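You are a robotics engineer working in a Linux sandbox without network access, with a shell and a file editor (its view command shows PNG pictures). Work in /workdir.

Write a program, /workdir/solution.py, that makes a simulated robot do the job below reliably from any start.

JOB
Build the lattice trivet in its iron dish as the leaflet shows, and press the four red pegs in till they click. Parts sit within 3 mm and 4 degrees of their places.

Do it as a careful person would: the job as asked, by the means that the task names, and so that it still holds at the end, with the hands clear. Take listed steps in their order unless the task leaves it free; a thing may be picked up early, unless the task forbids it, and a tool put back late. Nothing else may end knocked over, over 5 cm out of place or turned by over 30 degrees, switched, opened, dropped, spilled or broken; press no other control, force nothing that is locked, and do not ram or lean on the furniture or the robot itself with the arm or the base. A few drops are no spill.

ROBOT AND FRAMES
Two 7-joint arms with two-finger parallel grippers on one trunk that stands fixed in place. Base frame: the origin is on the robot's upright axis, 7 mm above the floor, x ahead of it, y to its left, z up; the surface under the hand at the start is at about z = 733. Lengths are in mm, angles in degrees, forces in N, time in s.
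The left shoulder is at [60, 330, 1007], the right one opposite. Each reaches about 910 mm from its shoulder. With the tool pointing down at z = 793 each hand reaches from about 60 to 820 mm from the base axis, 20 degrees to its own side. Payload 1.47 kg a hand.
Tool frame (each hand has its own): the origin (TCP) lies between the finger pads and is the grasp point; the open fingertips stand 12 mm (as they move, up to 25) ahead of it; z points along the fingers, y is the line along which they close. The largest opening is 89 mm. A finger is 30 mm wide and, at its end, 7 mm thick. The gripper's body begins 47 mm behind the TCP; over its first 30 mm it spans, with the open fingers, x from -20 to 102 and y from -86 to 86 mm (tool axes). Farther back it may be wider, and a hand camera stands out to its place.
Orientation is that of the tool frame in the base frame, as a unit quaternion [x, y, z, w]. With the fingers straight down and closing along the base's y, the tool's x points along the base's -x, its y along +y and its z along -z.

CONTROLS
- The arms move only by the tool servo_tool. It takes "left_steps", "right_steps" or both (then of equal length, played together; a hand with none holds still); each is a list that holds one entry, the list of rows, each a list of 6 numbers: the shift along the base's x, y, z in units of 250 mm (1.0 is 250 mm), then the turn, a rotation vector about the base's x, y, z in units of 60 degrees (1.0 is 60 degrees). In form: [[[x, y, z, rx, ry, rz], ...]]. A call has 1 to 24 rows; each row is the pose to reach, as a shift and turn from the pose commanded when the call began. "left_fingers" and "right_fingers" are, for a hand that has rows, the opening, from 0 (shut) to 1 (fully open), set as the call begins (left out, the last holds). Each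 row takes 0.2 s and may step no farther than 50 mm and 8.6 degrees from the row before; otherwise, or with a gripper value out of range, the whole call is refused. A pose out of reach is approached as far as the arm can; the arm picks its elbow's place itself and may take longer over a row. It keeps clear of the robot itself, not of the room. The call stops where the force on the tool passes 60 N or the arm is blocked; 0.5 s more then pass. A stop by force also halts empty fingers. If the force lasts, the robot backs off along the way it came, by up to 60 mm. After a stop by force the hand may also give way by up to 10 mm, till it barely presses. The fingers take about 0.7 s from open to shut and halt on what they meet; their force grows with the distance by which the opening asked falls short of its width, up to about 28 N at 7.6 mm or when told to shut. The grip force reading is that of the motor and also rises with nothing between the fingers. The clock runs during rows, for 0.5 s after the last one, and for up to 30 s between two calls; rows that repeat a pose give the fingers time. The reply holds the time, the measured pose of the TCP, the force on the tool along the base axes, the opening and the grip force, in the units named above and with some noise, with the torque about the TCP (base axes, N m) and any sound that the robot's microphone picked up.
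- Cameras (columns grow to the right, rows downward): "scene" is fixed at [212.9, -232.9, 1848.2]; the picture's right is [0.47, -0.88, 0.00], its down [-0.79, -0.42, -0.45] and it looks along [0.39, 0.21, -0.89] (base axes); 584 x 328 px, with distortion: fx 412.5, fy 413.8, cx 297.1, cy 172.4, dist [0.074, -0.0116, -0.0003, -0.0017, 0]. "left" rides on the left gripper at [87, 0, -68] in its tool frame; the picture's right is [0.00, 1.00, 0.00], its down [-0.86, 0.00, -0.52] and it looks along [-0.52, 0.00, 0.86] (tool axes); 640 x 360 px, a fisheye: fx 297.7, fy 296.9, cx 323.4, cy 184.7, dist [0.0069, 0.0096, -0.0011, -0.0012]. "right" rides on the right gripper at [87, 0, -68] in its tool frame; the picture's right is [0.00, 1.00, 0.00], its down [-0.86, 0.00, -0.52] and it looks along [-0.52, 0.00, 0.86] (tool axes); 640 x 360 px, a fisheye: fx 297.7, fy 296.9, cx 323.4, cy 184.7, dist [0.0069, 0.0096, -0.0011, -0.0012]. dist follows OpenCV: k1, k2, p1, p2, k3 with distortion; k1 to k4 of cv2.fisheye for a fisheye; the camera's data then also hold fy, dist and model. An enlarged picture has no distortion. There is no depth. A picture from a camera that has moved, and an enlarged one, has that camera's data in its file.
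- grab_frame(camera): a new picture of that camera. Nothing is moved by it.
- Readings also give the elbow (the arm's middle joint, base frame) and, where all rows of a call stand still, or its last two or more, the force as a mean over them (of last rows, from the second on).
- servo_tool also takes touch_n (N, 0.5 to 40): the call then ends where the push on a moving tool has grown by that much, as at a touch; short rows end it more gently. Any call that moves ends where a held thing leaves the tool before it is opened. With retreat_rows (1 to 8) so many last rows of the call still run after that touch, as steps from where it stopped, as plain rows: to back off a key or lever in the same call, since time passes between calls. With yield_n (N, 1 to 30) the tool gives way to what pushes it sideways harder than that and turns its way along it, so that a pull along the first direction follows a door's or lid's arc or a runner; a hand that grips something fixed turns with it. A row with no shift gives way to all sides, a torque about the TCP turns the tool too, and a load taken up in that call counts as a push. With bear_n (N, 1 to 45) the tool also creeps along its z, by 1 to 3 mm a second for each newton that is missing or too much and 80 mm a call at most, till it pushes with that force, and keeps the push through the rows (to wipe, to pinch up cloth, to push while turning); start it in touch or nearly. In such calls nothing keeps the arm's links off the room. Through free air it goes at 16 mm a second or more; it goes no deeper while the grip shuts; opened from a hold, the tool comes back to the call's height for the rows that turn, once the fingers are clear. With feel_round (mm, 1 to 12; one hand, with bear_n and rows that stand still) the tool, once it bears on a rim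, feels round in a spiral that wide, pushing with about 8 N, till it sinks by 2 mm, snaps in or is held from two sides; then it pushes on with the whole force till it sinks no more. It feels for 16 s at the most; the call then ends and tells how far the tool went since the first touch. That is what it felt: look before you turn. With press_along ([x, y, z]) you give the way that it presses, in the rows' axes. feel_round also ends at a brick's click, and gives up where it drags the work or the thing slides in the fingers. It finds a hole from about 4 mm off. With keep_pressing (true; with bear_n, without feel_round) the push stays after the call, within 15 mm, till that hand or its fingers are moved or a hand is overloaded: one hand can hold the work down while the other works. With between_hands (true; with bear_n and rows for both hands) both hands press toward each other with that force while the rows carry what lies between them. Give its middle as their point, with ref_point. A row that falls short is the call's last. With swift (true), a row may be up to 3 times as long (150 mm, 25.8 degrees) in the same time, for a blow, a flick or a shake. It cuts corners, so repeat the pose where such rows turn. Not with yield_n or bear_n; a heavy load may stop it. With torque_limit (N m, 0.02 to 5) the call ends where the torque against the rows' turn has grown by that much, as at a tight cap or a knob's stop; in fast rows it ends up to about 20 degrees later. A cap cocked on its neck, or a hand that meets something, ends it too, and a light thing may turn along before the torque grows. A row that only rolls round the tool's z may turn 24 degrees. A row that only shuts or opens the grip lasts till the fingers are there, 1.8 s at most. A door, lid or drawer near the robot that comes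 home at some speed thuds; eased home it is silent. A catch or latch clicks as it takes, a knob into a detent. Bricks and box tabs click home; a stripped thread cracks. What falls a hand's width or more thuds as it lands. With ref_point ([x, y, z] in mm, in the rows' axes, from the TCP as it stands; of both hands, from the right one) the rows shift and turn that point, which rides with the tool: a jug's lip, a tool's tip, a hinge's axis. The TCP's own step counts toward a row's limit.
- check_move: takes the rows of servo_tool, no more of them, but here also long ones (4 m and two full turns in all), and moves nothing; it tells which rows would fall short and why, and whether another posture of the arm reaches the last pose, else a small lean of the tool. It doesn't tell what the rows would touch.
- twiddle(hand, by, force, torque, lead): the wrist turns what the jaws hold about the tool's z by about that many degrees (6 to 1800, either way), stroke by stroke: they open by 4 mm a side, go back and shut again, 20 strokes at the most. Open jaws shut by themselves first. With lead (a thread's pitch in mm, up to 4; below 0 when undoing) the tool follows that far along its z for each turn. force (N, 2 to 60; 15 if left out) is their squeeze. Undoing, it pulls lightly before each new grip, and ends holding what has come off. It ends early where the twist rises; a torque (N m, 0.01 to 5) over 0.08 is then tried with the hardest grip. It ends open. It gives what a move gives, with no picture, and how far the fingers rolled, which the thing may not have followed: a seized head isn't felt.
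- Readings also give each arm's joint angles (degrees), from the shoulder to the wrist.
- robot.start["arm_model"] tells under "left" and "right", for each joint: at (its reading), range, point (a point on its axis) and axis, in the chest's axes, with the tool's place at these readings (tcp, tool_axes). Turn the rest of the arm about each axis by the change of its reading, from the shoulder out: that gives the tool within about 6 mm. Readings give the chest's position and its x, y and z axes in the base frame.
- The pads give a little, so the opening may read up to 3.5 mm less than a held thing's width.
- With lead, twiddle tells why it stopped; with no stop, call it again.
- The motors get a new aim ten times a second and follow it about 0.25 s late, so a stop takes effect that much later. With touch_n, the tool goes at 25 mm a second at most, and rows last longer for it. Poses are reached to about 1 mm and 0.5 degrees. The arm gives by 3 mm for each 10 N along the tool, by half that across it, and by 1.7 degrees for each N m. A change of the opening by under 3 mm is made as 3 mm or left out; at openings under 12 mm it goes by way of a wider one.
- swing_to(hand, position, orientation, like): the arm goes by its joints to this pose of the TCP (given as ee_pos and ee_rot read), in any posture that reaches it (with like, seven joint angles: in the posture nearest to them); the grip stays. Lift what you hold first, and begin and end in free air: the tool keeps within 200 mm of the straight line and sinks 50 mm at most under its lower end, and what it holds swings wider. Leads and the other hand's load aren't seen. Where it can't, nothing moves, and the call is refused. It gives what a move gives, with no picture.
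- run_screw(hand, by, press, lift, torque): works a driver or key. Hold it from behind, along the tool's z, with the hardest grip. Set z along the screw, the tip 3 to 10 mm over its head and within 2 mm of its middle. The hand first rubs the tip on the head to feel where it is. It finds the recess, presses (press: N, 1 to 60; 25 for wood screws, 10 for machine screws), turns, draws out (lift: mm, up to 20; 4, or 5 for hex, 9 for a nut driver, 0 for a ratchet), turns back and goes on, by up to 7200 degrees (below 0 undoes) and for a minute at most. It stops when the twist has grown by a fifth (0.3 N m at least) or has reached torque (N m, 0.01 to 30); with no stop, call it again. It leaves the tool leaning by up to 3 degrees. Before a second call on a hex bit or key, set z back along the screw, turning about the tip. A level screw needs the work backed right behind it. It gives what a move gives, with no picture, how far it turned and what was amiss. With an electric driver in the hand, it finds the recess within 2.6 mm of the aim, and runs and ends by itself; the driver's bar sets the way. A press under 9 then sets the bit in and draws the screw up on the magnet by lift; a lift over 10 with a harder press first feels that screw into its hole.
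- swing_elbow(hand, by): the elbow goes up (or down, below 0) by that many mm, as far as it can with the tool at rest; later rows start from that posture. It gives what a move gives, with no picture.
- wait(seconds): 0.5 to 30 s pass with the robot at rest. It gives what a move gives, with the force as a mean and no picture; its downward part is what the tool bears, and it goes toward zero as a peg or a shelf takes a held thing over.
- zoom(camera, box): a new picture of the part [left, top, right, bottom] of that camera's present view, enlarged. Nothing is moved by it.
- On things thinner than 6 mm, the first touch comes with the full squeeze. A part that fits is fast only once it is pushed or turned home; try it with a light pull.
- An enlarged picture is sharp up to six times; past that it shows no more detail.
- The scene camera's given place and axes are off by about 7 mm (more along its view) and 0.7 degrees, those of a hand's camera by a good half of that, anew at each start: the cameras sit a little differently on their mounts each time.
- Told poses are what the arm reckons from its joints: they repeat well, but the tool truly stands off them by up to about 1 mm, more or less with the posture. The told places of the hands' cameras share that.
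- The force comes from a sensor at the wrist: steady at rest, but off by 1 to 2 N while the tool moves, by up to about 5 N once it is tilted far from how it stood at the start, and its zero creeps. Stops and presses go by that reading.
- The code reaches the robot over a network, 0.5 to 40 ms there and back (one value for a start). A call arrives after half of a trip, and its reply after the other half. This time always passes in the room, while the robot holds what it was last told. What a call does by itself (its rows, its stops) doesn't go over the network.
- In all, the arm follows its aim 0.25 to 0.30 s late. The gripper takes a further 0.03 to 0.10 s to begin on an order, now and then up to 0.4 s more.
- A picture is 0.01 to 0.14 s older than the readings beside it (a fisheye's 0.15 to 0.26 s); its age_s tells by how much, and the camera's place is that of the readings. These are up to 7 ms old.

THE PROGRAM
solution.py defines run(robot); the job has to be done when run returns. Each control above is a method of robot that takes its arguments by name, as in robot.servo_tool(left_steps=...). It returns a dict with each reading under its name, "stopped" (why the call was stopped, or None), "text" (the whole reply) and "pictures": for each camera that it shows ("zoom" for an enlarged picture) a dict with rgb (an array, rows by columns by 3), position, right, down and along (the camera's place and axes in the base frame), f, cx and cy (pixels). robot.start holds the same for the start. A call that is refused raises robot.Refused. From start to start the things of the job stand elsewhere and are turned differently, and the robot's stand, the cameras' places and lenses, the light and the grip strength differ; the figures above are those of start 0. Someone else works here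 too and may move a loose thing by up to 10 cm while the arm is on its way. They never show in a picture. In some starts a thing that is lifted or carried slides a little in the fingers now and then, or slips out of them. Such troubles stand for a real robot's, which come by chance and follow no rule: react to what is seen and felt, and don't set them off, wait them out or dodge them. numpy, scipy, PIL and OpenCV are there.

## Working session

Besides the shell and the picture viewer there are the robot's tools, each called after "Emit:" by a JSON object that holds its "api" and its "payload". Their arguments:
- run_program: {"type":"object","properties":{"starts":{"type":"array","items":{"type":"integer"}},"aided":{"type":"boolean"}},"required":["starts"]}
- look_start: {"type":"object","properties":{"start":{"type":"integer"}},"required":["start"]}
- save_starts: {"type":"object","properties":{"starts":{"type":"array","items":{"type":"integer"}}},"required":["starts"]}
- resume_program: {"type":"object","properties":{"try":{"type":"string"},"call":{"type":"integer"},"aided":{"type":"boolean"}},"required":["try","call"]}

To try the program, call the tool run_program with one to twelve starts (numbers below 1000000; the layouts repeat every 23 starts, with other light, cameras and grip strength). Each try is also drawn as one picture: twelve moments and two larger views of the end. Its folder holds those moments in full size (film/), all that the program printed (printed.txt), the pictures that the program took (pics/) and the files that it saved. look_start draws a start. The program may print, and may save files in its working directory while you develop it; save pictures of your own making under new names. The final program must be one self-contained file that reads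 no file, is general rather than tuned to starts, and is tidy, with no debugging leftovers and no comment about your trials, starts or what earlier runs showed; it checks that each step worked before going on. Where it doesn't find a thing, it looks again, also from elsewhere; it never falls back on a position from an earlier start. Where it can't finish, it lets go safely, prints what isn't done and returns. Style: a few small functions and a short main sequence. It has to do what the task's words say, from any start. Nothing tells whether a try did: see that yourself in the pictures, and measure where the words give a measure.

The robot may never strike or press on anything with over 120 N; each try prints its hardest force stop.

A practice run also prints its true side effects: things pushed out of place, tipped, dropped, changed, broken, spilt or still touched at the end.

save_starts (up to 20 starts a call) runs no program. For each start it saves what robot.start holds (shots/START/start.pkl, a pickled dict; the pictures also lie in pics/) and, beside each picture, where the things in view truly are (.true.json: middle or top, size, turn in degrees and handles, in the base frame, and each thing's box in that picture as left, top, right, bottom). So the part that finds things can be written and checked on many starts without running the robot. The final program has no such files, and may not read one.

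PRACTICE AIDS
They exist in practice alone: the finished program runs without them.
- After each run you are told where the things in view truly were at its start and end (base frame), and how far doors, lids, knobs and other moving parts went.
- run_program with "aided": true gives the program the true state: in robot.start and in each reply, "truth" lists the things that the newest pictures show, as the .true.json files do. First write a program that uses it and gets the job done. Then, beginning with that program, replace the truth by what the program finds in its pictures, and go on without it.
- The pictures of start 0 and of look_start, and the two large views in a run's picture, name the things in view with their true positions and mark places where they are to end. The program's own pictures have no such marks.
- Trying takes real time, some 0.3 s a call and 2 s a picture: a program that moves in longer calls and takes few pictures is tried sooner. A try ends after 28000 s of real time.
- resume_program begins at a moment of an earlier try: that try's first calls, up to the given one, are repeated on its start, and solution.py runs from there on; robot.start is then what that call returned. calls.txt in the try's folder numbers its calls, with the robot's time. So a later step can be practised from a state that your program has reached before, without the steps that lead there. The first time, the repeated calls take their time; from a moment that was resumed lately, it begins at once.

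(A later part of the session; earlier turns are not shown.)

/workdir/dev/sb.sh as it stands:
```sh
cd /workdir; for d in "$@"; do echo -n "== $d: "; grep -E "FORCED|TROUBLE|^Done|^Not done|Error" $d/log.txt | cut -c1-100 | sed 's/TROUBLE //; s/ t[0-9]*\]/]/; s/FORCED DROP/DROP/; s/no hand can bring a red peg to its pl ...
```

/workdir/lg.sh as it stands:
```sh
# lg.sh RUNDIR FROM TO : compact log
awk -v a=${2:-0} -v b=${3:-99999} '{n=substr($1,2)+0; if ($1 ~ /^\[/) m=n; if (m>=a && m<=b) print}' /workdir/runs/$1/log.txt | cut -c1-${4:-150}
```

Emit:
{"api": "run_program", "payload": {"starts": [96,119,142,92,115,49,53,54], "aided": true}}

```text
start 96: the program ran to its end; ended at 972 s after 545 calls; force stops 0; side effects: none; picture: runs/045_start96/film.png
truly, at the start (base frame, mm): short maple slat middle [564.0, 199.0, 758.0], turned -81.0 degrees; long maple slat middle [656.0, 176.0, 758.0], turned -95.0 degrees; short maple slat middle [609.0, 173.0, 758.0], turned -87.0 degrees; short walnut slat middle [626.0, -383.0, 758.0], turned -94.0 degrees; long walnut slat middle [411.0, -340.0, 758.0], turned 33.0 degrees; long walnut slat middle [738.0, -431.0, 758.0], turned -87.0 degrees; short walnut slat middle [861.0, -361.0, 758.0], turned 137.0 degrees; red peg middle [781.0, 257.0, 762.0], turned 56.0 degrees; red peg middle [494.0, 122.0, 762.0], turned 136.0 degrees; red peg middle [816.0, 159.0, 762.0], turned 80.0 degrees; red peg middle [331.0, 134.0, 762.0], turned -178.0 degrees; trivet dish middle [684.0, -114.0, 756.0], turned -87.0 degrees; setting wheel middle [549.0, 400.0, 753.0], turned -87.0 degrees; peg block middle [732.0, 178.0, 759.0], turned -87.0 degrees; mill crank middle [614.0, 420.0, 764.0], turned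 -87.0 degrees
truly, at the end (base frame, mm): short maple slat middle [632.0, -115.0, 765.0], turned -87.0 degrees; long maple slat middle [684.0, -112.0, 765.0], turned 93.0 degrees; short maple slat middle [736.0, -110.0, 765.0], turned -87.0 degrees; short walnut slat middle [687.0, -184.0, 765.0], turned -178.0 degrees; long walnut slat middle [685.0, -136.0, 765.0], turned 3.0 degrees; long walnut slat middle [682.0, -88.0, 765.0], turned -177.0 degrees; short walnut slat middle [680.0, -41.0, 765.0], turned -178.0 degrees; red peg middle [738.0, -183.0, 772.0], turned -129.0 degrees; red peg middle [629.0, -43.0, 772.0], turned 152.0 degrees; red peg middle [732.0, -39.0, 772.0], turned 148.0 degrees; red peg middle [635.0, -187.0, 772.0], turned 61.0 degrees; thumb nut middle [542.0, 513.0, 754.0], turned -87.0 degrees; thumb nut middle [544.0, 457.0, 754.0], turned -87.0 degrees; thumb nut middle [539.0, 569.0, 754.0], turned -87.0 degrees; setting wheel middle [549.0, 400.0, 753.0], turned -87.0 degrees; burr spindle middle [609.0, 531.0, 813.0], turned -87.0 degrees
Done: the lattice is built and all four pegs have clicked.

start 119: the program ran to its end; ended at 940 s after 542 calls; force stops 0; side effects: none; picture: runs/045_start119/film.png
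truly, at the start (base frame, mm): short maple slat middle [564.0, 199.0, 758.0], turned -81.0 degrees; long maple slat middle [656.0, 176.0, 758.0], turned -95.0 degrees; short maple slat middle [609.0, 173.0, 758.0], turned -87.0 degrees; short walnut slat middle [626.0, -383.0, 758.0], turned -94.0 degrees; long walnut slat middle [411.0, -340.0, 758.0], turned 33.0 degrees; long walnut slat middle [738.0, -431.0, 758.0], turned -87.0 degrees; short walnut slat middle [861.0, -361.0, 758.0], turned 137.0 degrees; red peg middle [781.0, 257.0, 762.0], turned 56.0 degrees; red peg middle [494.0, 122.0, 762.0], turned 136.0 degrees; red peg middle [816.0, 160.0, 762.0], turned 80.0 degrees; red peg middle [331.0, 134.0, 762.0], turned -178.0 degrees; setting wheel middle [549.0, 400.0, 753.0], turned -87.0 degrees; trivet dish middle [684.0, -114.0, 756.0], turned -87.0 degrees; mill crank middle [614.0, 420.0, 764.0], turned -87.0 degrees; thumb nut middle [544.0, 457.0, 754.0], turned -87.0 degrees; peg block middle [732.0, 178.0, 759.0], turned -87.0 degrees
truly, at the end (base frame, mm): short maple slat middle [632.0, -117.0, 765.0], turned -88.0 degrees; long maple slat middle [684.0, -115.0, 765.0], turned 92.0 degrees; short maple slat middle [736.0, -112.0, 765.0], turned -87.0 degrees; short walnut slat middle [626.0, -383.0, 758.0], turned -94.0 degrees; long walnut slat middle [357.0, -418.0, 758.0], turned 36.0 degrees; long walnut slat middle [685.0, -139.0, 765.0], turned -177.0 degrees; short walnut slat middle [861.0, -361.0, 758.0], turned 137.0 degrees; red peg middle [781.0, 257.0, 762.0], turned 56.0 degrees; red peg middle [494.0, 122.0, 762.0], turned 136.0 degrees; red peg middle [816.0, 160.0, 762.0], turned 80.0 degrees; red peg middle [331.0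, 134.0, 762.0], turned -178.0 degrees; thumb nut middle [542.0, 513.0, 754.0], turned -87.0 degrees; thumb nut middle [544.0, 457.0, 754.0], turned -87.0 degrees; thumb nut middle [539.0, 569.0, 754.0], turned -87.0 degrees; setting wheel middle [549.0, 400.0, 753.0], turned -87.0 degrees; burr spindle middle [609.0, 531.0, 813.0], turned -87.0 degrees
Not done: long walnut slat, short walnut slat, short walnut slat, red peg, red peg, red peg, red peg.

start 142: the program ran to its end; ended at 1127 s after 647 calls; force stops 0; side effects: none; picture: runs/045_start142/film.png
truly, at the start (base frame, mm): short maple slat middle [564.0, 199.0, 758.0], turned -81.0 degrees; long maple slat middle [656.0, 176.0, 758.0], turned -95.0 degrees; short maple slat middle [609.0, 173.0, 758.0], turned -87.0 degrees; short walnut slat middle [626.0, -383.0, 758.0], turned -94.0 degrees; long walnut slat middle [411.0, -340.0, 758.0], turned 33.0 degrees; long walnut slat middle [738.0, -431.0, 758.0], turned -87.0 degrees; short walnut slat middle [861.0, -361.0, 758.0], turned 137.0 degrees; red peg middle [781.0, 257.0, 762.0], turned 56.0 degrees; red peg middle [494.0, 122.0, 762.0], turned 136.0 degrees; red peg middle [816.0, 160.0, 762.0], turned 80.0 degrees; red peg middle [331.0, 134.0, 762.0], turned -178.0 degrees; thumb nut middle [537.0, 625.0, 754.0], turned -87.0 degrees; thumb nut middle [539.0, 569.0, 754.0], turned -87.0 degrees; ring burr middle [605.0, 613.0, 762.0], turned -87.0 degrees; burr spindle middle [609.0, 531.0, 813.0], turned -87.0 degrees; thumb nut middle [542.0, 513.0, 754.0], turned -87.0 degrees
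truly, at the end (base frame, mm): short maple slat middle [632.0, -117.0, 765.0], turned -88.0 degrees; long maple slat middle [684.0, -115.0, 765.0], turned 92.0 degrees; short maple slat middle [736.0, -113.0, 765.0], turned -88.0 degrees; short walnut slat middle [686.0, -187.0, 765.0], turned 2.0 degrees; long walnut slat middle [683.0, -91.0, 765.0], turned 2.0 degrees; long walnut slat middle [684.0, -139.0, 765.0], turned -178.0 degrees; short walnut slat middle [681.0, -43.0, 765.0], turned -178.0 degrees; red peg middle [738.0, -184.0, 772.0], turned -128.0 degrees; red peg middle [629.0, -44.0, 772.0], turned 151.0 degrees; red peg middle [733.0, -41.0, 772.0], turned -137.0 degrees; red peg middle [634.0, -188.0, 772.0], turned 95.0 degrees; thumb nut middle [542.0, 513.0, 754.0], turned -87.0 degrees; thumb nut middle [544.0, 457.0, 754.0], turned -87.0 degrees; thumb nut middle [539.0, 569.0, 754.0], turned -87.0 degrees; setting wheel middle [549.0, 400.0, 753.0], turned -87.0 degrees; burr spindle middle [609.0, 531.0, 813.0], turned -87.0 degrees
Done: the lattice is built and all four pegs have clicked.

start 92: the program ran to its end; ended at 1038 s after 609 calls; force stops 0; side effects: none; picture: runs/045_start92/film.png
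truly, at the start (base frame, mm): short maple slat middle [532.0, 251.0, 743.0], turned -74.0 degrees; long maple slat middle [633.0, 277.0, 743.0], turned -85.0 degrees; short maple slat middle [431.0, 119.0, 743.0], turned -106.0 degrees; short walnut slat middle [641.0, -288.0, 743.0], turned -68.0 degrees; long walnut slat middle [450.0, -263.0, 743.0], turned -50.0 degrees; long walnut slat middle [714.0, -324.0, 743.0], turned -82.0 degrees; short walnut slat middle [890.0, -340.0, 743.0], turned 117.0 degrees; red peg middle [574.0, 303.0, 747.0], turned -122.0 degrees; red peg middle [759.0, 404.0, 747.0], turned 171.0 degrees; red peg middle [781.0, 337.0, 747.0], turned -30.0 degrees; red peg middle [403.0, -16.0, 747.0], turned 129.0 degrees; trivet dish middle [667.0, -25.0, 741.0], turned -85.0 degrees; peg block middle [700.0, 269.0, 751.0], turned -85.0 degrees; setting wheel middle [507.0, 483.0, 738.0], turned -85.0 degrees
truly, at the end (base frame, mm): short maple slat middle [691.0, 30.0, 754.0], turned -84.0 degrees; long maple slat middle [668.0, -19.0, 750.0], turned -84.0 degrees; short maple slat middle [580.0, 26.0, 756.0], turned -87.0 degrees; short walnut slat middle [635.0, -44.0, 762.0], turned 2.0 degrees; long walnut slat middle [630.0, 51.0, 765.0], turned 2.0 degrees; long walnut slat middle [633.0, 3.0, 765.0], turned -178.0 degrees; short walnut slat middle [380.0, 170.0, 743.0], turned -180.0 degrees; red peg middle [574.0, 303.0, 747.0], turned -122.0 degrees; red peg middle [759.0, 404.0, 747.0], turned 171.0 degrees; red peg middle [781.0, 337.0, 747.0], turned -30.0 degrees; red peg middle [403.0, -16.0, 747.0], turned 129.0 degrees; thumb nut middle [499.0, 539.0, 739.0], turned -85.0 degrees; setting wheel middle [507.0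, 483.0, 738.0], turned -85.0 degrees; thumb nut middle [494.0, 595.0, 739.0], turned -85.0 degrees; burr spindle middle [561.0, 616.0, 798.0], turned -85.0 degrees; mill crank middle [571.0, 506.0, 749.0], turned -85.0 degrees
Not done: short walnut slat, red peg, red peg, red peg, red peg.

start 115: the program ran to its end; ended at 1043 s after 617 calls; force stops 0; side effects: none; picture: runs/045_start115/film.png
truly, at the start (base frame, mm): short maple slat middle [532.0, 251.0, 743.0], turned -74.0 degrees; long maple slat middle [633.0, 277.0, 743.0], turned -85.0 degrees; short maple slat middle [431.0, 119.0, 743.0], turned -106.0 degrees; short walnut slat middle [641.0, -288.0, 743.0], turned -68.0 degrees; long walnut slat middle [450.0, -263.0, 743.0], turned -50.0 degrees; long walnut slat middle [714.0, -324.0, 743.0], turned -82.0 degrees; short walnut slat middle [890.0, -340.0, 743.0], turned 117.0 degrees; red peg middle [574.0, 303.0, 747.0], turned -122.0 degrees; red peg middle [759.0, 404.0, 747.0], turned 171.0 degrees; red peg middle [781.0, 337.0, 747.0], turned -30.0 degrees; red peg middle [403.0, -16.0, 747.0], turned 129.0 degrees; peg block middle [700.0, 269.0, 751.0], turned -85.0 degrees; setting wheel middle [507.0, 483.0, 738.0], turned -85.0 degrees; mill crank middle [571.0, 506.0, 749.0], turned -85.0 degrees; thumb nut middle [499.0, 539.0, 739.0], turned -85.0 degrees; bean hopper middle [684.0, 499.0, 764.0], turned -85.0 degrees
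truly, at the end (base frame, mm): short maple slat middle [719.0, -21.0, 750.0], turned -85.0 degrees; long maple slat middle [667.0, -26.0, 750.0], turned -85.0 degrees; short maple slat middle [615.0, -31.0, 750.0], turned -85.0 degrees; short walnut slat middle [673.0, -98.0, 750.0], turned 5.0 degrees; long walnut slat middle [669.0, -50.0, 750.0], turned 5.0 degrees; long walnut slat middle [665.0, -2.0, 750.0], turned -175.0 degrees; short walnut slat middle [982.0, -293.0, 742.0], turned 117.0 degrees; red peg middle [574.0, 303.0, 747.0], turned -122.0 degrees; red peg middle [759.0, 404.0, 747.0], turned 171.0 degrees; red peg middle [781.0, 337.0, 747.0], turned -30.0 degrees; red peg middle [403.0, -16.0, 747.0], turned 129.0 degrees; thumb nut middle [499.0, 539.0, 739.0], turned -85.0 degrees; setting wheel middle [507.0, 483.0, 738.0], turned -85.0 degrees; thumb nut middle [494.0, 595.0, 739.0], turned -85.0 degrees; burr spindle middle [561.0, 616.0, 798.0], turned -85.0 degrees; mill crank middle [571.0, 506.0, 749.0], turned -85.0 degrees
Not done: short walnut slat, red peg, red peg, red peg, red peg.

start 49: the program ran to its end; ended at 868 s after 475 calls; force stops 3, the hardest at 68 N; side effects: none; picture: runs/045_start49/film.png
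truly, at the start (base frame, mm): short maple slat middle [417.0, 64.0, 746.0], turned 18.0 degrees; long maple slat middle [620.0, 158.0, 746.0], turned -95.0 degrees; short maple slat middle [443.0, -105.0, 746.0], turned 127.0 degrees; short walnut slat middle [702.0, -420.0, 746.0], turned 97.0 degrees; long walnut slat middle [416.0, -454.0, 746.0], turned -107.0 degrees; long walnut slat middle [591.0, -459.0, 746.0], turned -93.0 degrees; short walnut slat middle [533.0, -409.0, 746.0], turned -89.0 degrees; red peg middle [677.0, 54.0, 751.0], turned 72.0 degrees; red peg middle [492.0, 178.0, 751.0], turned -143.0 degrees; red peg middle [528.0, 90.0, 751.0], turned -169.0 degrees; red peg middle [775.0, 29.0, 751.0], turned 20.0 degrees; trivet dish middle [654.0, -158.0, 745.0], turned -94.0 degrees; peg block middle [737.0, 127.0, 747.0], turned -94.0 degrees; setting wheel middle [582.0, 370.0, 741.0], turned -94.0 degrees; mill crank middle [649.0, 381.0, 753.0], turned -94.0 degrees
truly, at the end (base frame, mm): short maple slat middle [600.0, -154.0, 753.0], turned 84.0 degrees; long maple slat middle [652.0, -159.0, 753.0], turned -96.0 degrees; short maple slat middle [704.0, -164.0, 753.0], turned -96.0 degrees; short walnut slat middle [645.0, -231.0, 753.0], turned 174.0 degrees; long walnut slat middle [650.0, -183.0, 753.0], turned 174.0 degrees; long walnut slat middle [655.0, -135.0, 753.0], turned 174.0 degrees; short walnut slat middle [660.0, -87.0, 753.0], turned -6.0 degrees; red peg middle [696.0, -235.0, 760.0], turned -3.0 degrees; red peg middle [608.0, -82.0, 760.0], turned 64.0 degrees; red peg middle [593.0, -225.0, 760.0], turned 59.0 degrees; red peg middle [711.0, -92.0, 760.0], turned -86.0 degrees; thumb nut middle [589.0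, 482.0, 743.0], turned -94.0 degrees; thumb nut middle [584.0, 427.0, 743.0], turned -94.0 degrees; thumb nut middle [593.0, 538.0, 743.0], turned -94.0 degrees; thumb nut middle [597.0, 594.0, 743.0], turned -94.0 degrees; setting wheel middle [582.0, 370.0, 741.0], turned -94.0 degrees
Done: the lattice is built and all four pegs have clicked.

start 53: the program ran to its end; ended at 899 s after 486 calls; force stops 1, the hardest at 65 N; side effects: none; picture: runs/045_start53/film.png
truly, at the start (base frame, mm): short maple slat middle [461.0, 195.0, 747.0], turned -105.0 degrees; long maple slat middle [624.0, 177.0, 747.0], turned -92.0 degrees; short maple slat middle [545.0, 322.0, 747.0], turned 173.0 degrees; short walnut slat middle [434.0, -390.0, 747.0], turned 77.0 degrees; long walnut slat middle [531.0, -420.0, 747.0], turned -72.0 degrees; long walnut slat middle [715.0, -447.0, 747.0], turned 119.0 degrees; short walnut slat middle [399.0, -211.0, 747.0], turned 29.0 degrees; red peg middle [737.0, 178.0, 751.0], turned -163.0 degrees; red peg middle [530.0, 64.0, 751.0], turned -121.0 degrees; red peg middle [374.0, 1.0, 751.0], turned -11.0 degrees; red peg middle [518.0, 166.0, 751.0], turned -153.0 degrees; setting wheel middle [528.0, 410.0, 742.0], turned -92.0 degrees; mill crank middle [594.0, 425.0, 753.0], turned -92.0 degrees; thumb nut middle [527.0, 467.0, 743.0], turned -92.0 degrees; peg block middle [693.0, 175.0, 748.0], turned -92.0 degrees; bean hopper middle [706.0, 405.0, 768.0], turned -92.0 degrees
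truly, at the end (base frame, mm): short maple slat middle [677.0, -115.0, 754.0], turned -91.0 degrees; long maple slat middle [625.0, -113.0, 754.0], turned -91.0 degrees; short maple slat middle [573.0, -112.0, 754.0], turned 89.0 degrees; short walnut slat middle [626.0, -41.0, 754.0], turned -1.0 degrees; long walnut slat middle [624.0, -137.0, 754.0], turned 179.0 degrees; long walnut slat middle [625.0, -89.0, 754.0], turned -1.0 degrees; short walnut slat middle [623.0, -185.0, 754.0], turned -1.0 degrees; red peg middle [678.0, -42.0, 761.0], turned -77.0 degrees; red peg middle [574.0, -40.0, 761.0], turned 90.0 degrees; red peg middle [674.0, -186.0, 761.0], turned 71.0 degrees; red peg middle [570.0, -184.0, 761.0], turned 12.0 degrees; thumb nut middle [527.0, 467.0, 743.0], turned -92.0 degrees; thumb nut middle [529.0, 523.0, 743.0], turned -92.0 degrees; thumb nut middle [531.0, 579.0, 743.0], turned -92.0 degrees; setting wheel middle [528.0, 410.0, 742.0], turned -92.0 degrees; burr spindle middle [597.0, 536.0, 802.0], turned -92.0 degrees
Done: the lattice is built and all four pegs have clicked.

start 54: the program ran to its end; ended at 862 s after 479 calls; force stops 2, the hardest at 62 N; side effects: none; picture: runs/045_start54/film.png
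truly, at the start (base frame, mm): short maple slat middle [452.0, 255.0, 742.0], turned -49.0 degrees; long maple slat middle [636.0, 267.0, 742.0], turned -91.0 degrees; short maple slat middle [584.0, 247.0, 742.0], turned -80.0 degrees; short walnut slat middle [649.0, -374.0, 742.0], turned -85.0 degrees; long walnut slat middle [571.0, -309.0, 742.0], turned -94.0 degrees; long walnut slat middle [812.0, -321.0, 742.0], turned 33.0 degrees; short walnut slat middle [451.0, -263.0, 742.0], turned -54.0 degrees; red peg middle [740.0, 190.0, 747.0], turned -106.0 degrees; red peg middle [758.0, 388.0, 747.0], turned 82.0 degrees; red peg middle [507.0, -99.0, 747.0], turned 40.0 degrees; red peg middle [808.0, 364.0, 747.0], turned -93.0 degrees; trivet dish middle [659.0, -18.0, 741.0], turned -85.0 degrees; peg block middle [695.0, 275.0, 743.0], turned -85.0 degrees; setting wheel middle [504.0, 490.0, 737.0], turned -85.0 degrees; mill crank middle [568.0, 513.0, 748.0], turned -85.0 degrees; thumb nut middle [497.0, 547.0, 738.0], turned -85.0 degrees
truly, at the end (base frame, mm): short maple slat middle [608.0, -23.0, 749.0], turned -85.0 degrees; long maple slat middle [659.0, -18.0, 749.0], turned -85.0 degrees; short maple slat middle [711.0, -14.0, 749.0], turned -85.0 degrees; short walnut slat middle [654.0, 54.0, 749.0], turned 5.0 degrees; long walnut slat middle [661.0, -42.0, 749.0], turned -175.0 degrees; long walnut slat middle [657.0, 6.0, 749.0], turned 5.0 degrees; short walnut slat middle [666.0, -90.0, 749.0], turned 5.0 degrees; red peg middle [705.0, 58.0, 756.0], turned 142.0 degrees; red peg middle [613.0, -94.0, 756.0], turned -151.0 degrees; red peg middle [601.0, 49.0, 756.0], turned -80.0 degrees; red peg middle [717.0, -86.0,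 756.0], turned 39.0 degrees; setting wheel middle [504.0, 490.0, 737.0], turned -85.0 degrees; thumb nut middle [497.0, 547.0, 738.0], turned -85.0 degrees; thumb nut middle [492.0, 603.0, 738.0], turned -85.0 degrees; mill crank middle [568.0, 513.0, 748.0], turned -85.0 degrees; burr spindle middle [559.0, 623.0, 797.0], turned -85.0 degrees
Done: the lattice is built and all four pegs have clicked.
```

```bash
cd /workdir && bash dev/sb.sh runs/045_* | cut -c1-900; echo; grep -n "TROUBLE\|>> \|plan \|stock\|long walnut slat \[" runs/045_start119/log.txt | sed -n '/fetch \[4\]/,$p' | head -40 | cut -c1-170
```

```text
== runs/045_start115: [105] the short maple slat is no longer where it was|[317] the right hand got no proper hold of the short walnut slat|[398] slip|[471] the short walnut slat is no longer where it was|[543] the short walnut slat is no longer where it was|[613] the short walnut slat is no longer where it was|Not done: short walnut slat, red peg, red peg, red peg, red peg.|
== runs/045_start119: [160] the fingers met something above the long walnut slat|[254] no long walnut slat is to be seen|[325] the long walnut slat is no longer where it was|[396] the long walnut slat is no longer where it was|[467] the long walnut slat is no longer where it was|[538] the long walnut slat is no longer where it was|Not done: long walnut slat, short walnut slat, short walnut slat, red peg, red peg, red peg, red peg|
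== runs/045_start142: [167] slip|[314] slip|Done: the lattice is built and all four pegs have clicked.|
== runs/045_start49: Done: the lattice is built and all four pegs have clicked.|
== runs/045_start53: Done: the lattice is built and all four pegs have clicked.|
== runs/045_start54: Done: the lattice is built and all four pegs have clicked.|
== runs/045_start92: [257] the dish is no longer where it was|[345] the dish is no longer where it was|[429] the dish is no longer where it was|[514] the dish is no longer where it was|[601] the dish is no longer where it was|Not done: short walnut slat, red peg, red peg, red peg, red peg.|
== runs/045_start96: [215] the right hand got no proper hold of the short walnut slat|Done: the lattice is built and all four pegs have clicked.|

223:[254 t448] >> fetch [4]
224:[254 t448] TROUBLE no long walnut slat is to be seen
226:[254 t448] >> free_hands []
228:[257 t452] >> survey []
252:[320 t533] stock z 747.75 wall -580.0 2.5 built [0, 1, 2, 3] 59s
261:[320 t533]       long walnut slat [ 736. -120.  784.] 92 [-0. -0.  1.] m=0.46 [50.  18.4 18.8 89.4]
262:[320 t533] >> fetch [4]
263:[320 t533]   plan plan_direct left 6.2 0.6s (array([734., -87., 808.]), array([ 0.04, -0.72, -0.69]), array([32.,  0., 25.]), 16.0)
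264:[320 t533]   plan plan_direct right 4.5 0.3s (array([ 737., -145.,  805.]), array([ 0.01, -0.02, -1.  ]), array([26.,  0., 21.]), 16.0)
265:[320 t533] >> take []
270:[325 t570] TROUBLE the long walnut slat is no longer where it was
272:[325 t570] >> free_hands []
274:[328 t575] >> survey []
298:[391 t655] stock z 747.7 wall -580.0 2.5 built [0, 1, 2, 3] 68s
307:[391 t655]       long walnut slat [ 631. -118.  781.] 92 [-0. -0.  1.] m=0.55 [-54.2  21.4  16.1  89.5]
308:[391 t655] >> fetch [4]
309:[391 t655]   plan plan_direct left 5.5 0.4s (array([ 630., -140.,  811.]), array([ 0.06, -0.35, -0.94]), array([22.,  0., 30.]), 16.0)
310:[391 t655]   plan plan_direct right 5.2 0.6s (array([628., -92., 807.]), array([ 0.05, -0.  , -1.  ]), array([26.,  0., 26.]), 16.0)
311:[391 t655] >> take []
316:[396 t692] TROUBLE the long walnut slat is no longer where it was
318:[396 t692] >> free_hands []
320:[399 t696] >> survey []
344:[462 t774] stock z 747.65 wall -580.0 2.5 built [0, 1, 2, 3] 58s
353:[462 t774]       long walnut slat [ 632. -111.  783.] 93 [ 0. -0.  1.] m=0.47 [-53.2  27.8  18.   89.5]
354:[462 t774] >> fetch [4]
355:[462 t774]   plan plan_direct left 5.1 0.3s (array([ 632., -134.,  812.]), array([ 0.02, -0.32, -0.95]), array([22.,  0., 30.]), 16.0)
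356:[462 t774]   plan plan_direct right 4.4 0.3s (array([630., -86., 805.]), array([ 0.01,  0.02, -1.  ]), array([26.,  0., 21.]), 16.0)
357:[462 t774] >> take []
362:[467 t811] TROUBLE the long walnut slat is no longer where it was
364:[467 t811] >> free_hands []
366:[470 t816] >> survey []
390:[533 t897] stock z 747.61 wall -580.0 2.5 built [0, 1, 2, 3] 60s
399:[533 t897]       long walnut slat [ 736. -116.  784.] 92 [ 0. -0.  1.] m=0.49 [50.8 23.5 18.6 89.4]
400:[533 t897] >> fetch [4]
401:[533 t897]   plan plan_direct left 5.5 0.4s (array([734., -83., 809.]), array([ 0.04, -0.7 , -0.71]), array([32.,  0., 25.]), 16.0)
402:[533 t897]   plan plan_direct right 4.7 0.4s (array([735., -90., 805.]), array([ 0.01,  0.01, -1.  ]), array([26.,  0., 21.]), 16.0)
403:[533 t897] >> take []
408:[538 t935] TROUBLE the long walnut slat is no longer where it was
410:[538 t935] >> free_hands []
```

```bash
cd /workdir && cat src/50_survey.py src/54_bench.py
```

```text
# ---------------------------------------------------------------- surveying the bench

NEAR_X, FAR_X, BENCH_SPAN = 240, 1020, 1180
LEAFLET_LEAN = 18
CLUTTER_HEIGHT = 65
CELL = 2.0
ROUGH_BENCH_HEIGHT = 738.0
SURVEY_HEIGHT = 410.0
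HOVER = 50.0


def find_right_end(view, z):
    """The bench's right end, behind which a wall stands, as a frame whose y points into the free side."""
    best = (0, shift(y=-800))
    for yaw in np.arange(-20, 20.1, 0.5):
        frame = shift(600, view.pose[1, 3], z) @ rot('z', yaw)
        tone, seen = view.sample(apply(frame, grid((-220, 260), (-560, -60), 3)))
        steps = np.where((seen[:, 4:] & seen[:, :-4])[..., None], tone[:, 4:] - tone[:, :-4], 0)
        strength = np.percentile(steps[..., 0] - steps[..., 2], 45, axis=0)
        if strength.max() > max(best[0], 0.06):
            best = (strength.max(), frame @ shift(y=-554 + 3 * strength.argmax()))
    return best[1]


def look_down(arm, x, y, turn):
    """A picture from above a spot, with the hand turned about as asked; None if it cannot get there."""
    spot = np.array([x, y, arm.bench.z])
    outward = heading(spot - arm.shoulder)
    for nearer, less, lean in itertools.product((0, 50, 100, 150), (0, -20, 20, -40, 40), (25, 15, 35)):
        eye = spot + [0, 0, SURVEY_HEIGHT] - nearer * rot('z', outward)[:3, 0]
        pose = tool_down(eye, outward + turn + less, lean + nearer / 10) @ shift(*-arm.mount[:3, 3])
        joints, cost = arm.best_posture(pose)
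        if cost < 4 and arm.room(joints)[0] > 25:
            with suppress(Trouble):
                arm.travel(pose)
                return arm.look(spot)
    return None


def sweep(arm, offset):
    """Overlapping pictures of this arm's side of the bench, with the hand turned in various ways."""
    arm.other.park()
    arm.set_fingers(0)
    outer, inner = (arm.bench.right_end(600) + 150, -70) if arm.name == 'right' else (390, 60)
    middle = (outer + inner) / 2
    spots = ((430, outer, 0), (380, (outer + middle) / 2, 60), (430, middle, -80),
             (430, inner, 70), (600, inner, 0), (760, inner, -20), (760, middle, 0),
             (600, middle, 45), (600, outer, -45), (760, outer, 0))
    return [view for x, y, turn in spots if (view := look_down(arm, x + offset, y, turn))]


def peak(scores):
    """Row and column of the highest score, to a fraction of a cell; None if it lies on the border."""
    row, column = np.unravel_index(scores.argmax(), scores.shape)
    if not (0 < row < scores.shape[0] - 1 and 0 < column < scores.shape[1] - 1):
        return None
    low, mid, high = np.array([scores[row - 1:row + 2, column], scores[row, column - 1:column + 2]]).T
    return [row, column] + 0.5 * (high - low) / np.maximum(2 * mid - low - high, 1e-9)


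def match_grain(views, z, reach):
    """Pairs of pixels in two views that show the same patch of the bench's grain."""
    points = grid((NEAR_X, FAR_X), (-800, 700), 1, z)
    half, span = 20, 20 + reach
    samples = (view.sample(points) for view in views)
    flats = [(texture(tone), ndimage.minimum_filter(seen, 2 * half)) for tone, seen in samples]
    cells = list(itertools.product(*(range(span, size - span, 36) for size in points.shape[:2])))
    matches = []
    for i, j in itertools.combinations(range(len(views)), 2):
        pairs = []
        for r, c in (cell for cell in cells if flats[i][1][cell] and flats[j][1][cell]):
            scores = cv2.matchTemplate(flats[j][0][r - span:r + span, c - span:c + span],
                                       flats[i][0][r - half:r + half, c - half:c + half], cv2.TM_CCOEFF_NORMED)
            at = peak(scores)
            if at is not None and scores.max() > 0.55:
                pairs.append((points[r, c], points[r, c] + np.r_[at - reach, 0]))
        if len(pairs) > 4:
            here, there = np.transpose(pairs, (1, 0, 2))
            matches.append((i, j, views[i].project(here), views[j].project(there)))
    return matches


def calibrate(views, z, z_doubt):
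    """Corrects the views' poses so that they agree; returns the bench height and each camera's mounting error."""
    doubt = np.r_[z_doubt, ([4] * 3 + [0.4] * 3) * 2, ([0.4] * 3 + [0.04] * 3) * len(views)]

    def adopt(guess):
        twists = (guess * doubt)[1:].reshape(-1, 6)
        errors = {'left': from_twist(twists[0]), 'right': from_twist(twists[1])}
        for view, twist in zip(views, twists[2:]):
            view.pose = view.told @ errors[view.hand] @ from_twist(twist)
        return z + guess[0] * z_doubt, errors

    def gaps(guess):
        height, _ = adopt(guess)
        apart = [views[i].at_height(a, height) - views[j].at_height(b, height) for i, j, a, b in matches]
        return np.vstack(apart)[:, :2]

    state = np.zeros(len(doubt))
    for reach, scales in ((28, (20, 8, 4, 2, 1)), (4, (1, 0.6, 0.5))):
        matches = match_grain(views, adopt(state)[0], reach)
        if not matches:
            raise Trouble('the bench top cannot be made out')
        for scale in scales:
            weights = 1 / scale / (1 + (norm(gaps(state))[:, None] / scale) ** 2)
            state = least_squares(lambda s: np.r_[(weights * gaps(s)).ravel(), s], state, method='lm', max_nfev=2).x
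    return adopt(state)


# ---------------------------------------------------------------- what stands where

class Bench:
    """What is known of the bench top and of everything on it."""

    def __init__(self):
        self.z, self.z_doubt = ROUGH_BENCH_HEIGHT, 20.0
        self.wall = shift(y=-800)
        self.fixtures = cKDTree(np.empty((0, 3)))
        self.dish, self.loose, self.lifted = None, [], None
        self.built, self.pressed, self.click_heard = set(), set(), False

    def right_end(self, x):
        return self.wall[1, 3] + (x - self.wall[0, 3]) * self.wall[1, 0] / self.wall[0, 0]

    def distance(self, points):
        """How far points are from the wall, from tall things and from the layer in which the parts lie."""
        tall = self.fixtures.query(points, eps=0.1, distance_upper_bound=140)[0]
        return np.min([apply(inv(self.wall), points)[..., 1], points[..., 2] - self.z - 30, tall], 0)

    def lattice(self, frame=None):
        """The parts that are in their places."""
        frame = self.dish.pose if frame is None else frame
        return [Thing(shape, frame @ place) for step, (shape, place) in enumerate(LEAFLET) if step in self.built]

    def things(self, without=None):
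        return [thing for thing in (self.dish, *self.lattice(), *self.loose) if thing is not without]

    def points(self, without=None):
        return np.vstack([thing.points() for thing in self.things(without)] + [self.fixtures.data])

    def free_spots(self):
        """Spots between the arms, the roomiest first."""
        spots = grid((380, 560), (-250, 250), 20, self.z).reshape(-1, 3).astype(float)
        room = cKDTree(self.points()[:, :2]).query(spots[:, :2])[0]
        return spots[np.argsort(0.3 * norm(spots[:, :2] - [460, 20]) - np.minimum(room, 130))]

    def take_stock(self, views):
        chart = Chart(views, self.wall, self.z)
        self.dish = chart.fit(Thing(DISH, chart.search(DISH, np.eye(4), chart.open, 1)[0]))
        if self.dish.match < 0.3:
            raise Trouble('the dish is not to be seen')
        clutter = chart.clutter(self.dish)
        self.fixtures = cKDTree(chart.obstacles(clutter))
        wanted = [BLOCK] + [shape for step, (shape, _) in enumerate(LEAFLET) if step not in self.built]
        allowed = chart.open & ~ndimage.maximum_filter(clutter, 7) & (norm(chart.floor - self.dish.position) > 122)
        self.loose = chart.loose_things(wanted, allowed, [self.dish] + self.lattice(), self.lifted)


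def feel_bench_height(arm):
    """Touches a free spot of the bench with the shut fingers."""
    bench, spot = arm.bench, arm.bench.free_spots()[0]
    touching = tool_down(spot + [0, 0, fingertip(0)], heading(spot - arm.shoulder))
    arm.travel(shift(z=HOVER + 20) @ touching)
    arm.move(shift(z=-20) @ touching, step=3, touch_n=3)
    height = arm.pose[2, 3] - fingertip(0)
    arm.rise(HOVER)
    if abs(height - bench.z) > 18:
        raise Trouble('the bench is not as high as it looks')
    bench.z, bench.z_doubt = height, 0.3


def survey(arms, bench, offset):
    """Looks over the whole bench with both hand cameras and finds everything on it."""
    def interpret():
        bench.z, errors = calibrate(views, bench.z, bench.z_doubt)
        for arm in arms:
            arm.mount_error = errors[arm.name]
        for view in views:
            view.mask_hand(2)
        bench.take_stock(views)

    left, right = arms
    if bench.dish is None:
        right.rise(120)
        bench.wall = find_right_end(right.look(right.pose[:3, 3] + [150, -500, -400]), bench.z)
    views = sweep(right, offset) + sweep(left, offset)
    if bench.z_doubt > 1:
        interpret()
        feel_bench_height(left)
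    interpret()
```

```bash
cd /workdir && cat src/52_find.py; sed -n '/^\[14[0-9] .*fetch \[3\]/,/^\[254/p' runs/045_start119/log.txt | grep "TROUBLE\|>> \|plan \|stock\|long walnut slat" | cut -c1-170 | head -30
```

```text
# ---------------------------------------------------------------- finding things

ON_BENCH = (2.5, 2.5, 0.3, 0.1, 0.1, 1.2)
RAISED = (3, 3, 4, 4, 3, 1.5)
PEG_ON_BENCH = (2.5, 2.5, 0.3, 0.1, 0.1, 10)
PEG_RAISED = (2.5, 2.5, 3, 10, 10, 10)
LEAST_MATCH, SURE_MATCH = 0.42, 0.62
PEG_RED = np.float32([1, -1.25, 0.25])


def nearest_views(views, points):
    """The four views that show most of these points from most nearly above."""
    showing = [view for view in views if view.sample(points[None])[1].mean() > 0.6]
    return sorted(showing, key=lambda view: norm(view.pose[:2, 3] - points.mean(0)[:2]))[:4]


def from_above(views, points):
    """The median tone that the views show at a grid of points; 0 where none shows them."""
    stack = np.array([np.where(seen[..., None], tone, np.nan) for tone, seen in (v.sample(points) for v in views)])
    middle = np.isfinite(stack).sum(0) // 2
    return np.nan_to_num(np.take_along_axis(np.sort(stack, 0), middle[None], 0)[0])


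def hues(tone):
    """How red and how pale a tone is."""
    return np.stack([tone[..., 0] - tone[..., 1], tone[..., 2] - tone[..., 0]], -1)


def summits(scores, spacing, count):
    """Cells of the highest local maxima."""
    cells = np.argwhere((scores == ndimage.maximum_filter(scores, spacing)) & (scores > 0))
    return sorted(map(tuple, cells), key=lambda cell: -scores[cell])[:count]


class Chart:
    """The bench as a set of views shows it from above, on a grid that is square to its right end."""

    def __init__(self, views, wall, z):
        self.views, self.yaw = views, heading(wall[:3, 0])
        self.frame = shift(*wall[:2, 3], z) @ rot('z', self.yaw)
        self.frame = self.frame @ shift(inv(self.frame)[0, 3] + NEAR_X, -20)
        self.floor = apply(self.frame, grid((0, FAR_X - NEAR_X), (0, BENCH_SPAN), CELL))
        self.wood = np.median(self.tone(0), (0, 1))
        self.leaflet_feet = self.find_leaflet_feet()
        self.open = ~ndimage.maximum_filter(np.cumsum(self.leaflet_feet, 0) > 0, 5)
        self.open[:, :12] = self.open[:30] = False

    def tone(self, height):
        return blur(from_above(self.views, self.floor + [0, 0, height]), 1)

    def find_leaflet_feet(self):
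        """The straight lines at which the wood gives way to a broad sheet of paper."""
        tone = self.tone(0) - self.wood
        pale = hues(tone)[..., 1]
        paper = (pale > 0.2) & (tone[..., 2] > 0.15)
        sheet = np.roll(paper | (tone[..., 1] < -0.4), -32, 0)
        steps = (np.roll(pale, -3, 0) - np.roll(pale, 2, 0) > 0.16) & np.roll(paper, -3, 0) & (self.floor[..., 0] > 700)
        lines, _ = ndimage.label(ndimage.binary_opening(steps, np.ones((1, 20))))
        return np.isin(lines, [line for line, (_, across) in enumerate(ndimage.find_objects(lines), 1)
                               if across.stop - across.start > 45 and sheet[lines == line].mean() > 0.6])

    def clutter(self, dish):
        """Cells under broad things, other than the dish, that are darker than the wood and of another hue."""
        tone = self.tone(CLUTTER_HEIGHT / 2) - self.wood
        odd = ndimage.binary_fill_holes((norm(hues(tone)) > 0.25) & (tone[..., 1] < -0.25))
        odd &= ndimage.minimum_filter(self.open, (1, 61)) & (norm(self.floor - dish.position) > 160)
        return ndimage.binary_opening(odd, np.ones((16, 16)))

    def obstacles(self, clutter):
        """Points that fill the leaflets and the clutter."""
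        coarse = (np.indices(clutter.shape) % 3 == 0).all(0)
        slope = (self.frame @ rot('y', LEAFLET_LEAN))[:3, 2]
        return np.vstack([self.floor[self.leaflet_feet & coarse] + slope * up for up in range(0, 300, 8)]
                         + [self.floor[clutter & coarse] + [0, 0, up] for up in range(CLUTTER_HEIGHT, 0, -15)])

    def edge_field(self, height):
        """Edges that the views agree on at a height: complex numbers at twice the angle of the edge's normal."""
        total, count = 0, 0.5
        for view in self.views:
            tone, seen = view.sample(self.floor + [0, 0, height], blur(view.tone, 0.8))
            dx, dy = np.gradient(tone, axis=(0, 1))
            away = norm(self.floor[..., :2] - view.pose[:2, 3])
            weight = ndimage.minimum_filter(seen, 3) * np.exp(-(away / 350) ** 2)
            total += weight * ((dx + 1j * dy) ** 2).sum(2) / ((dx ** 2 + dy ** 2).sum(2) + 0.07 ** 2)
            count += weight
        return (total / count).astype(np.complex64)

    def search(self, shape, rest, allowed, count):
        """The likeliest frames on the bench for a shape that lies in a given way, judged by the outline of its top."""
        edges, yaws = apply(rest, shape.lines), np.arange(0, 180, 2.0)
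        top = edges[..., 2].max()
        size = [fft.next_fast_len(n + 80) for n in allowed.shape]
        spectrum, scores = fft.fft2(self.edge_field(top) * allowed, size), []
        for turn in rot('z', yaws):
            a, b = apply(turn, edges[(edges[..., 2] > top - 6).all(1)]).transpose(1, 0, 2)
            template = np.zeros(size, np.complex64)
            cells = np.round(np.linspace(a, b, 14)[..., :2] / CELL).astype(int)
            normals = -np.exp(2j * np.radians(heading(b - a)))
            np.add.at(template, (cells[..., 0], cells[..., 1]), np.tile(normals, (14, 1)))
            scores.append(fft.ifft2(spectrum * fft.fft2(template).conj()).real[:allowed.shape[0], :allowed.shape[1]])
        best, best_yaw = np.max(scores, 0) * allowed, self.yaw + yaws[np.argmax(scores, 0)]
        return [shift(*self.floor[cell]) @ rot('z', best_yaw[cell]) for cell in summits(best, 9, count)]

    def fit(self, thing, doubt=ON_BENCH, blockers=()):
        axes = rot('z', heading(thing.pose[:3, 0]))
        return fit([thing], nearest_views(self.views, thing.points()), doubt, axes, blockers)

    def red_spots(self, height, allowed):
        """Spots on the bench over which, at a height, lies something red of the size of a peg's head."""
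        red = from_above(self.views, self.floor + [0, 0, height]) @ PEG_RED
        ring = abs(norm(grid((-10, 11), (-10, 11), 1)) - 9) < 1
        redness = blur(red, 2) - ndimage.percentile_filter(red, 70, footprint=ring)
        return [self.floor[cell] for cell in summits((redness - 0.15) * allowed, 9, 8)]

    def flat_fits(self, shape, allowed):
        """Candidates for a thing that lies on the allowed cells of the bare bench."""
        if shape is PEG:
            spots = self.red_spots(HEAD_RADIUS, allowed)
            return [peg_at(spot, nearest_views(self.views, spot[None])) for spot in spots]
        fits = [self.fit(Thing(shape, frame @ rest))
                for rest in shape.rests for frame in self.search(shape, rest, allowed, 12)]
        return [thing for thing in fits if allowed[self.cover([thing])].mean() > 0.8]

    def raised_fits(self, shape, known):
        """Candidates for a part that has fallen on the known things."""
        near = self.open & ndimage.maximum_filter(self.cover(known), 9 if shape is PEG else 111)
        if shape is PEG:
            turns = [rot('z', yaw) @ rot('y', tilt) for tilt in range(0, 181, 30)
                     for yaw in range(0, 360, 30 if tilt % 180 else 360)]
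            poses = [shift(*spot + [0, 0, height]) @ turn @ shift(z=-HEAD_HEIGHT / 2)
                     for height in (16, 26, 36) for spot in self.red_spots(height, near) for turn in turns]
        else:
            props = np.vstack([thing.points() for thing in known])
            poses = [propped(frame, shape.length, props) @ rest for rest in shape.rests for lift in (4, 14, 25)
                     for frame in self.search(shape, shift(z=lift) @ rest, near, 20)]
        guesses = [guess for guess in (Thing(shape, pose) for pose in poses) if not guess.cuts_into(known)]
        fits = [self.fit(guess, PEG_RAISED if shape is PEG else RAISED, known) for guess in guesses]
        return [thing for thing in fits if min(other.gap(thing) for other in known) < 5]

    def cover(self, things):
        """The cells that things cover."""
        cells = (apply(inv(self.frame), np.vstack([thing.points() for thing in things]))[:, :2] / CELL).round()
        covered = np.zeros_like(self.open)
        covered[tuple(cells.astype(int).clip(0, np.array(covered.shape) - 1).T)] = True
        return covered

    def loose_things(self, wanted, allowed, fixed, lifted):
        """Finds the wanted shapes on the allowed cells; the one that was lifted last may also lie on other things."""
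        candidates = []
        for kinds in ((BLOCK,), (LONG_MAPLE, SHORT_MAPLE), (LONG_WALNUT, SHORT_WALNUT), (PEG,)):
            candidates += [thing for shape in kinds if shape in wanted for thing in self.flat_fits(shape, allowed)]
            found = best_of(candidates, wanted, fixed)
            sure = [thing for thing in found if thing.match > SURE_MATCH or thing.shape is BLOCK]
            for thing in sure:
                if thing.pose[2, 2] > -0.5:
                    allowed &= ~ndimage.maximum_filter(self.cover([thing]), 3)
        if sum(thing.shape is lifted for thing in sure) < wanted.count(lifted):
            candidates += self.raised_fits(lifted, fixed + sure)
        return best_of(candidates, wanted, fixed)


def best_of(candidates, wanted, fixed):
    """The best candidates, one for each wanted shape, that cut neither into each other nor into the fixed things."""
    wanted, found = list(wanted), []
    for thing in sorted(candidates, key=lambda thing: -thing.merit):
        if thing.match > LEAST_MATCH and thing.shape in wanted and not thing.cuts_into(fixed + found):
            wanted.remove(thing.shape)
            found.append(thing)
    return found


def propped(frame, length, props):
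    """A frame on the bench, lifted and pitched the way a slat along its x axis comes to rest on these points."""
    local = apply(inv(frame), props)
    under = np.r_[local[(abs(local[:, :2]) < (length / 2, SLAT_WIDTH / 2)).all(1)], corners(box(length / 2, 0, 0))]
    pitches = np.arange(-25, 26)
    heights = (under[:, 2] + np.outer(np.tan(np.radians(pitches)), under[:, 0])).max(1)
    return frame @ shift(z=heights.min()) @ rot('y', pitches[heights.argmin()])


def peg_at(spot, views):
    """The peg whose head rests on a spot, standing on that head or lying on its side."""
    poses = [PEG.rests[0], *(rot('z', np.arange(0, 360, 30)) @ PEG.rests[1])]
    fits = [fit([Thing(PEG, shift(*spot) @ pose)], views, PEG_ON_BENCH) for pose in poses]
    return max(fits, key=lambda peg: peg.merit)
```

```bash
cd /workdir && bash lg.sh 045_start92 60 260 150 | grep -v "swing\|fingers'\|plan \|>> take" | sed "s/, 'press_along': \[0, 0, -1\]//" | grep -n "fit\|>>\|TROUBLE\|bear\|stock\|force on" | cut -d: -f2- | head -70
```

```text
[70 t92] stock z 737.56 wall -475.0 3.0 built [] 42s
[73 t132]     servo l {'touch_n': 3} [480.5  10.3 757.7] F [-0.1  0.1  0.8] w 0.0  the force on the tool change
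[74 t134] stock z 733.44 wall -475.0 3.0 built [] 41s
[74 t134] >> fetch [0]
[78 t168]   fit 1 look_at_part long maple slat 1 m=0.66 [-0.   1.4 -0.  -0.  -0.  -0. ] err [-0.3  0.5  0.   0.4]
[83 t176] >> put_in_place [0]
[86 t179]   fit 2 look_at_load long maple slat 1 m=0.69 [-0.3  0.7  0.2  0.   0.3  0. ] err [-0.6  0.   0.8  0.4]
[88 t180]   fit 3 look_at_dish dish 1 m=0.65 [-0.4 -0.   0.3 -0.1 -0.1 -0.2] err [-0.4 -0.   1.5  0.1]
[92 t188] >> press_home [0]
[96 t191]   fit 4 look_at_dish dish 2 m=0.61 [ 0.2 -0.6  0.5  0.1  0.   0.1] err [-0.1 -0.7  1.4  0.3]
[96 t191]   fit 5 look_at_dish long maple slat 1 m=0.82 [-0.3 -0.  -0.  -0.   0.   0. ] err [-0.1  0.   0.9  0.3]
[98 t196]     servo l {'touch_n': 3} [667.6 -26.3 785.1] F [-0.4  0.   0.8] w 0.0  the force on the tool change
[99 t198]     servo l {'bear_n': 6} [667.1 -25.7 785.1] F [-1.3  0.4  7. ] w 0.0  
[100 t200] >> fetch [1]
[105 t208]   fit 6 look_at_part short maple slat 1 m=0.63 [ 0.2  0.1 -0.  -0.   0.   0.1] err [ 0.6  0.   0.2 -0.4]
[110 t216] >> put_in_place [1]
[113 t219]   fit 7 look_at_load short maple slat 1 m=0.73 [-0.   0.3 -0.1  0.   0.   0. ] err [ 0.6 -0.4  0.6  0.1]
[115 t220]   fit 8 look_at_dish dish 2 m=0.66 [-0.   0.6  0.4  0.4 -0.2  0.1] err [-0.2 -0.1  1.3  0.4]
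[115 t220]   fit 9 look_at_dish long maple slat 1 m=0.83 [-0.3  0.1 -0.  -0.  -0.  -0. ] err [-0.2  0.5  0.8  0.4]
[117 t226]     servo r {'touch_n': 4} [614.9 -30.2 771.4] F [ 0.8 -0.7  0.4] w 16.0  the force on the tool change
[119 t229] >> press_home [1]
[124 t235]   fit 10 look_at_dish dish 3 m=0.68 [-0.2 -0.4  0.2 -0.1 -0.3 -0.3] err [-0.3 -0.4  1.2  0.1]
[124 t235]   fit 11 look_at_dish long maple slat 2 m=0.73 [-0.2  0.  -0.   0.   0.   0. ] err [-0.4  0.4  0.6  0.1]
[126 t240]     servo l {'touch_n': 3} [615.7 -30.6 785.1] F [-0.1 -0.5  0.8] w 0.0  the force on the tool change
[127 t242]     servo l {'bear_n': 6} [614.9 -30.1 785.2] F [0.  0.5 6.9] w 0.0  
[128 t244] >> fetch [2]
[133 t252]   fit 12 look_at_part short maple slat 1 m=0.70 [ 0.1  0.3 -0.  -0.  -0.  -0. ] err [ 0.2 -0.2  0.1  0. ]
[138 t260] >> put_in_place [2]
[141 t263]   fit 13 look_at_load short maple slat 1 m=0.80 [-0.1  0.6 -0.2 -0.   0.5  0.2] err [ 0.3 -0.   0.3 -0.2]
[143 t264]   fit 14 look_at_dish dish 3 m=0.63 [ 0.8  0.7  0.8  0.2 -0.1  0. ] err [0.5 0.2 1.8 0.2]
[143 t264]   fit 15 look_at_dish long maple slat 2 m=0.70 [-0.2  0.1 -0.  -0.  -0.  -0. ] err [0.4 1.  1.2 0.1]
[145 t270]     servo r {'touch_n': 4} [721.3 -48.1 773.4] F [-0.1  0.1  0.4] w 16.0  the force on the tool change
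[147 t273] >> press_home [2]
[151 t276]   fit 16 look_at_dish dish 4 m=0.67 [-0.2  0.1  0.8  0.2 -0.1 -0. ] err [0.3 0.3 1.8 0.1]
[151 t276]   fit 17 look_at_dish long maple slat 3 m=0.69 [-0.1  0.   0.  -0.  -0.  -0. ] err [0.2 1.2 1.3 0.1]
[153 t281]     servo r {'touch_n': 3} [718.8 -11.5 786.1] F [-0.3  0.4  0.3] w 0.0  the force on the tool change
[154 t283]     servo r {'bear_n': 6} [718.  -12.2 786. ] F [ 0.  -0.2  5.7] w 0.0  
[155 t285] >> fetch [3]
[159 t292]   fit 18 look_at_part long walnut slat 1 m=0.77 [ 0.7  0.3 -0.1  0.   0.  -0. ] err [ 0.6 -0.5  0.4  0.3]
[164 t301] >> put_in_place [3]
[167 t305]   fit 19 look_at_load long walnut slat 1 m=0.87 [ 0.1  0.   0.5 -0.  -0.3 -0. ] err [-0.3 -0.2  0.   0.3]
[169 t306]   fit 20 look_at_dish dish 4 m=0.54 [-0.8 -0.6 -0.1 -0.   0.   0.1] err [-0.5 -0.3  0.8  0.3]
[169 t306]   fit 21 look_at_dish long maple slat 3 m=0.75 [-0.  0. -0.  0. -0.  0.] err [-0.5  0.7  0.3  0.3]
[171 t312]     servo r {'touch_n': 4} [694.6 -46.8 771.2] F [ 0.  -0.4  0.7] w 16.0  the force on the tool change
[173 t315] >> press_home [3]
[177 t318]   fit 22 look_at_dish dish 5 m=0.59 [ 0.1 -0.2 -0.4 -0.   0.1 -0. ] err [-0.4 -0.4  0.5  0.2]
[177 t318]   fit 23 look_at_dish long maple slat 4 m=0.80 [-0.  0. -0.  0. -0. -0.] err [-0.4 -0.4  0.   0.2]
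[179 t323]     servo r {'touch_n': 3} [668.9 -49.2 783.7] F [ 0.5 -0.3  0.5] w 0.0  the force on the tool change
[180 t325]     servo r {'bear_n': 6} [669.  -49.3 783.7] F [-0.3 -0.5  6.3] w 0.0  
[181 t327] >> fetch [4]
[185 t332]   fit 24 look_at_part long walnut slat 1 m=0.89 [-0.5  0.2 -0.  -0.  -0.   0. ] err [-0.3  0.2  0.3 -0.5]
[190 t340] >> put_in_place [4]
[193 t344]   fit 25 look_at_load long walnut slat 1 m=0.93 [-0.3  0.5  0.3  0.  -0.3  0.1] err [-0.6 -0.9 -0.4 -0. ]
[195 t345]   fit 26 look_at_dish dish 5 m=0.57 [ 0.1 -0.5 -0.1 -0.  -0.1 -0.1] err [-0.3 -0.9  0.9  0.2]
[195 t345]   fit 27 look_at_dish long maple slat 4 m=0.71 [ 0.   0.1 -0.   0.  -0.  -0. ] err [-0.4 -0.9  0.4  0.2]
[197 t350]     servo r {'touch_n': 4} [690.6   1.8 770.7] F [-0.1 -0.4  0. ] w 16.0  the force on the tool change
[199 t354] >> press_home [4]
[203 t357]   fit 28 look_at_dish dish 6 m=0.64 [ 0.5  0.9  0.5  0.  -0.2 -0. ] err [0.2 0.  1.4 0.2]
[203 t357]   fit 29 look_at_dish long maple slat 5 m=0.71 [ 0.1  0.1 -0.1  0.  -0.   0. ] err [0.  0.1 0.9 0.2]
[205 t362]     servo r {'touch_n': 3} [664.7  -1.  784. ] F [ 0.  -0.3  0.3] w 0.0  the force on the tool change
[206 t364]     servo r {'bear_n': 6} [664.6  -1.1 784. ] F [-0.4 -0.6  5.8] w 0.0  
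[207 t366] >> fetch [5]
[211 t373]   fit 30 look_at_part short walnut slat 1 m=0.91 [-0.3  0.3  0.  -0.   0.  -0. ] err [-0.6  0.   0.3 -0.5]
[216 t381] >> put_in_place [5]
[219 t384]   fit 31 look_at_load short walnut slat 1 m=0.67 [ 0.4  0.  -0.1 -0.  -0.  -0.1] err [-0.2  0.1  0.3  0.1]
[221 t385]   fit 32 look_at_dish dish 6 m=0.62 [-0.5  0.2 -0.2 -0.1  0.2  0.1] err [-0.3  0.2  0.7  0.3]
[221 t385]   fit 33 look_at_dish long maple slat 5 m=0.76 [ 0.  0.  0.  0. -0. -0.] err [-0.3 -0.8  0.2  0.3]
[223 t390]     servo r {'touch_n': 4} [647.8 -98.4 771.2] F [ 0.4 -0.2  0.2] w 16.0  the force on the tool change
[225 t394] >> press_home [5]
[229 t397]   fit 34 look_at_dish dish 7 m=0.64 [ 0.5 -0.1 -0.2  0.   0.   0. ] err [0.2 0.1 0.8 0.3]
```

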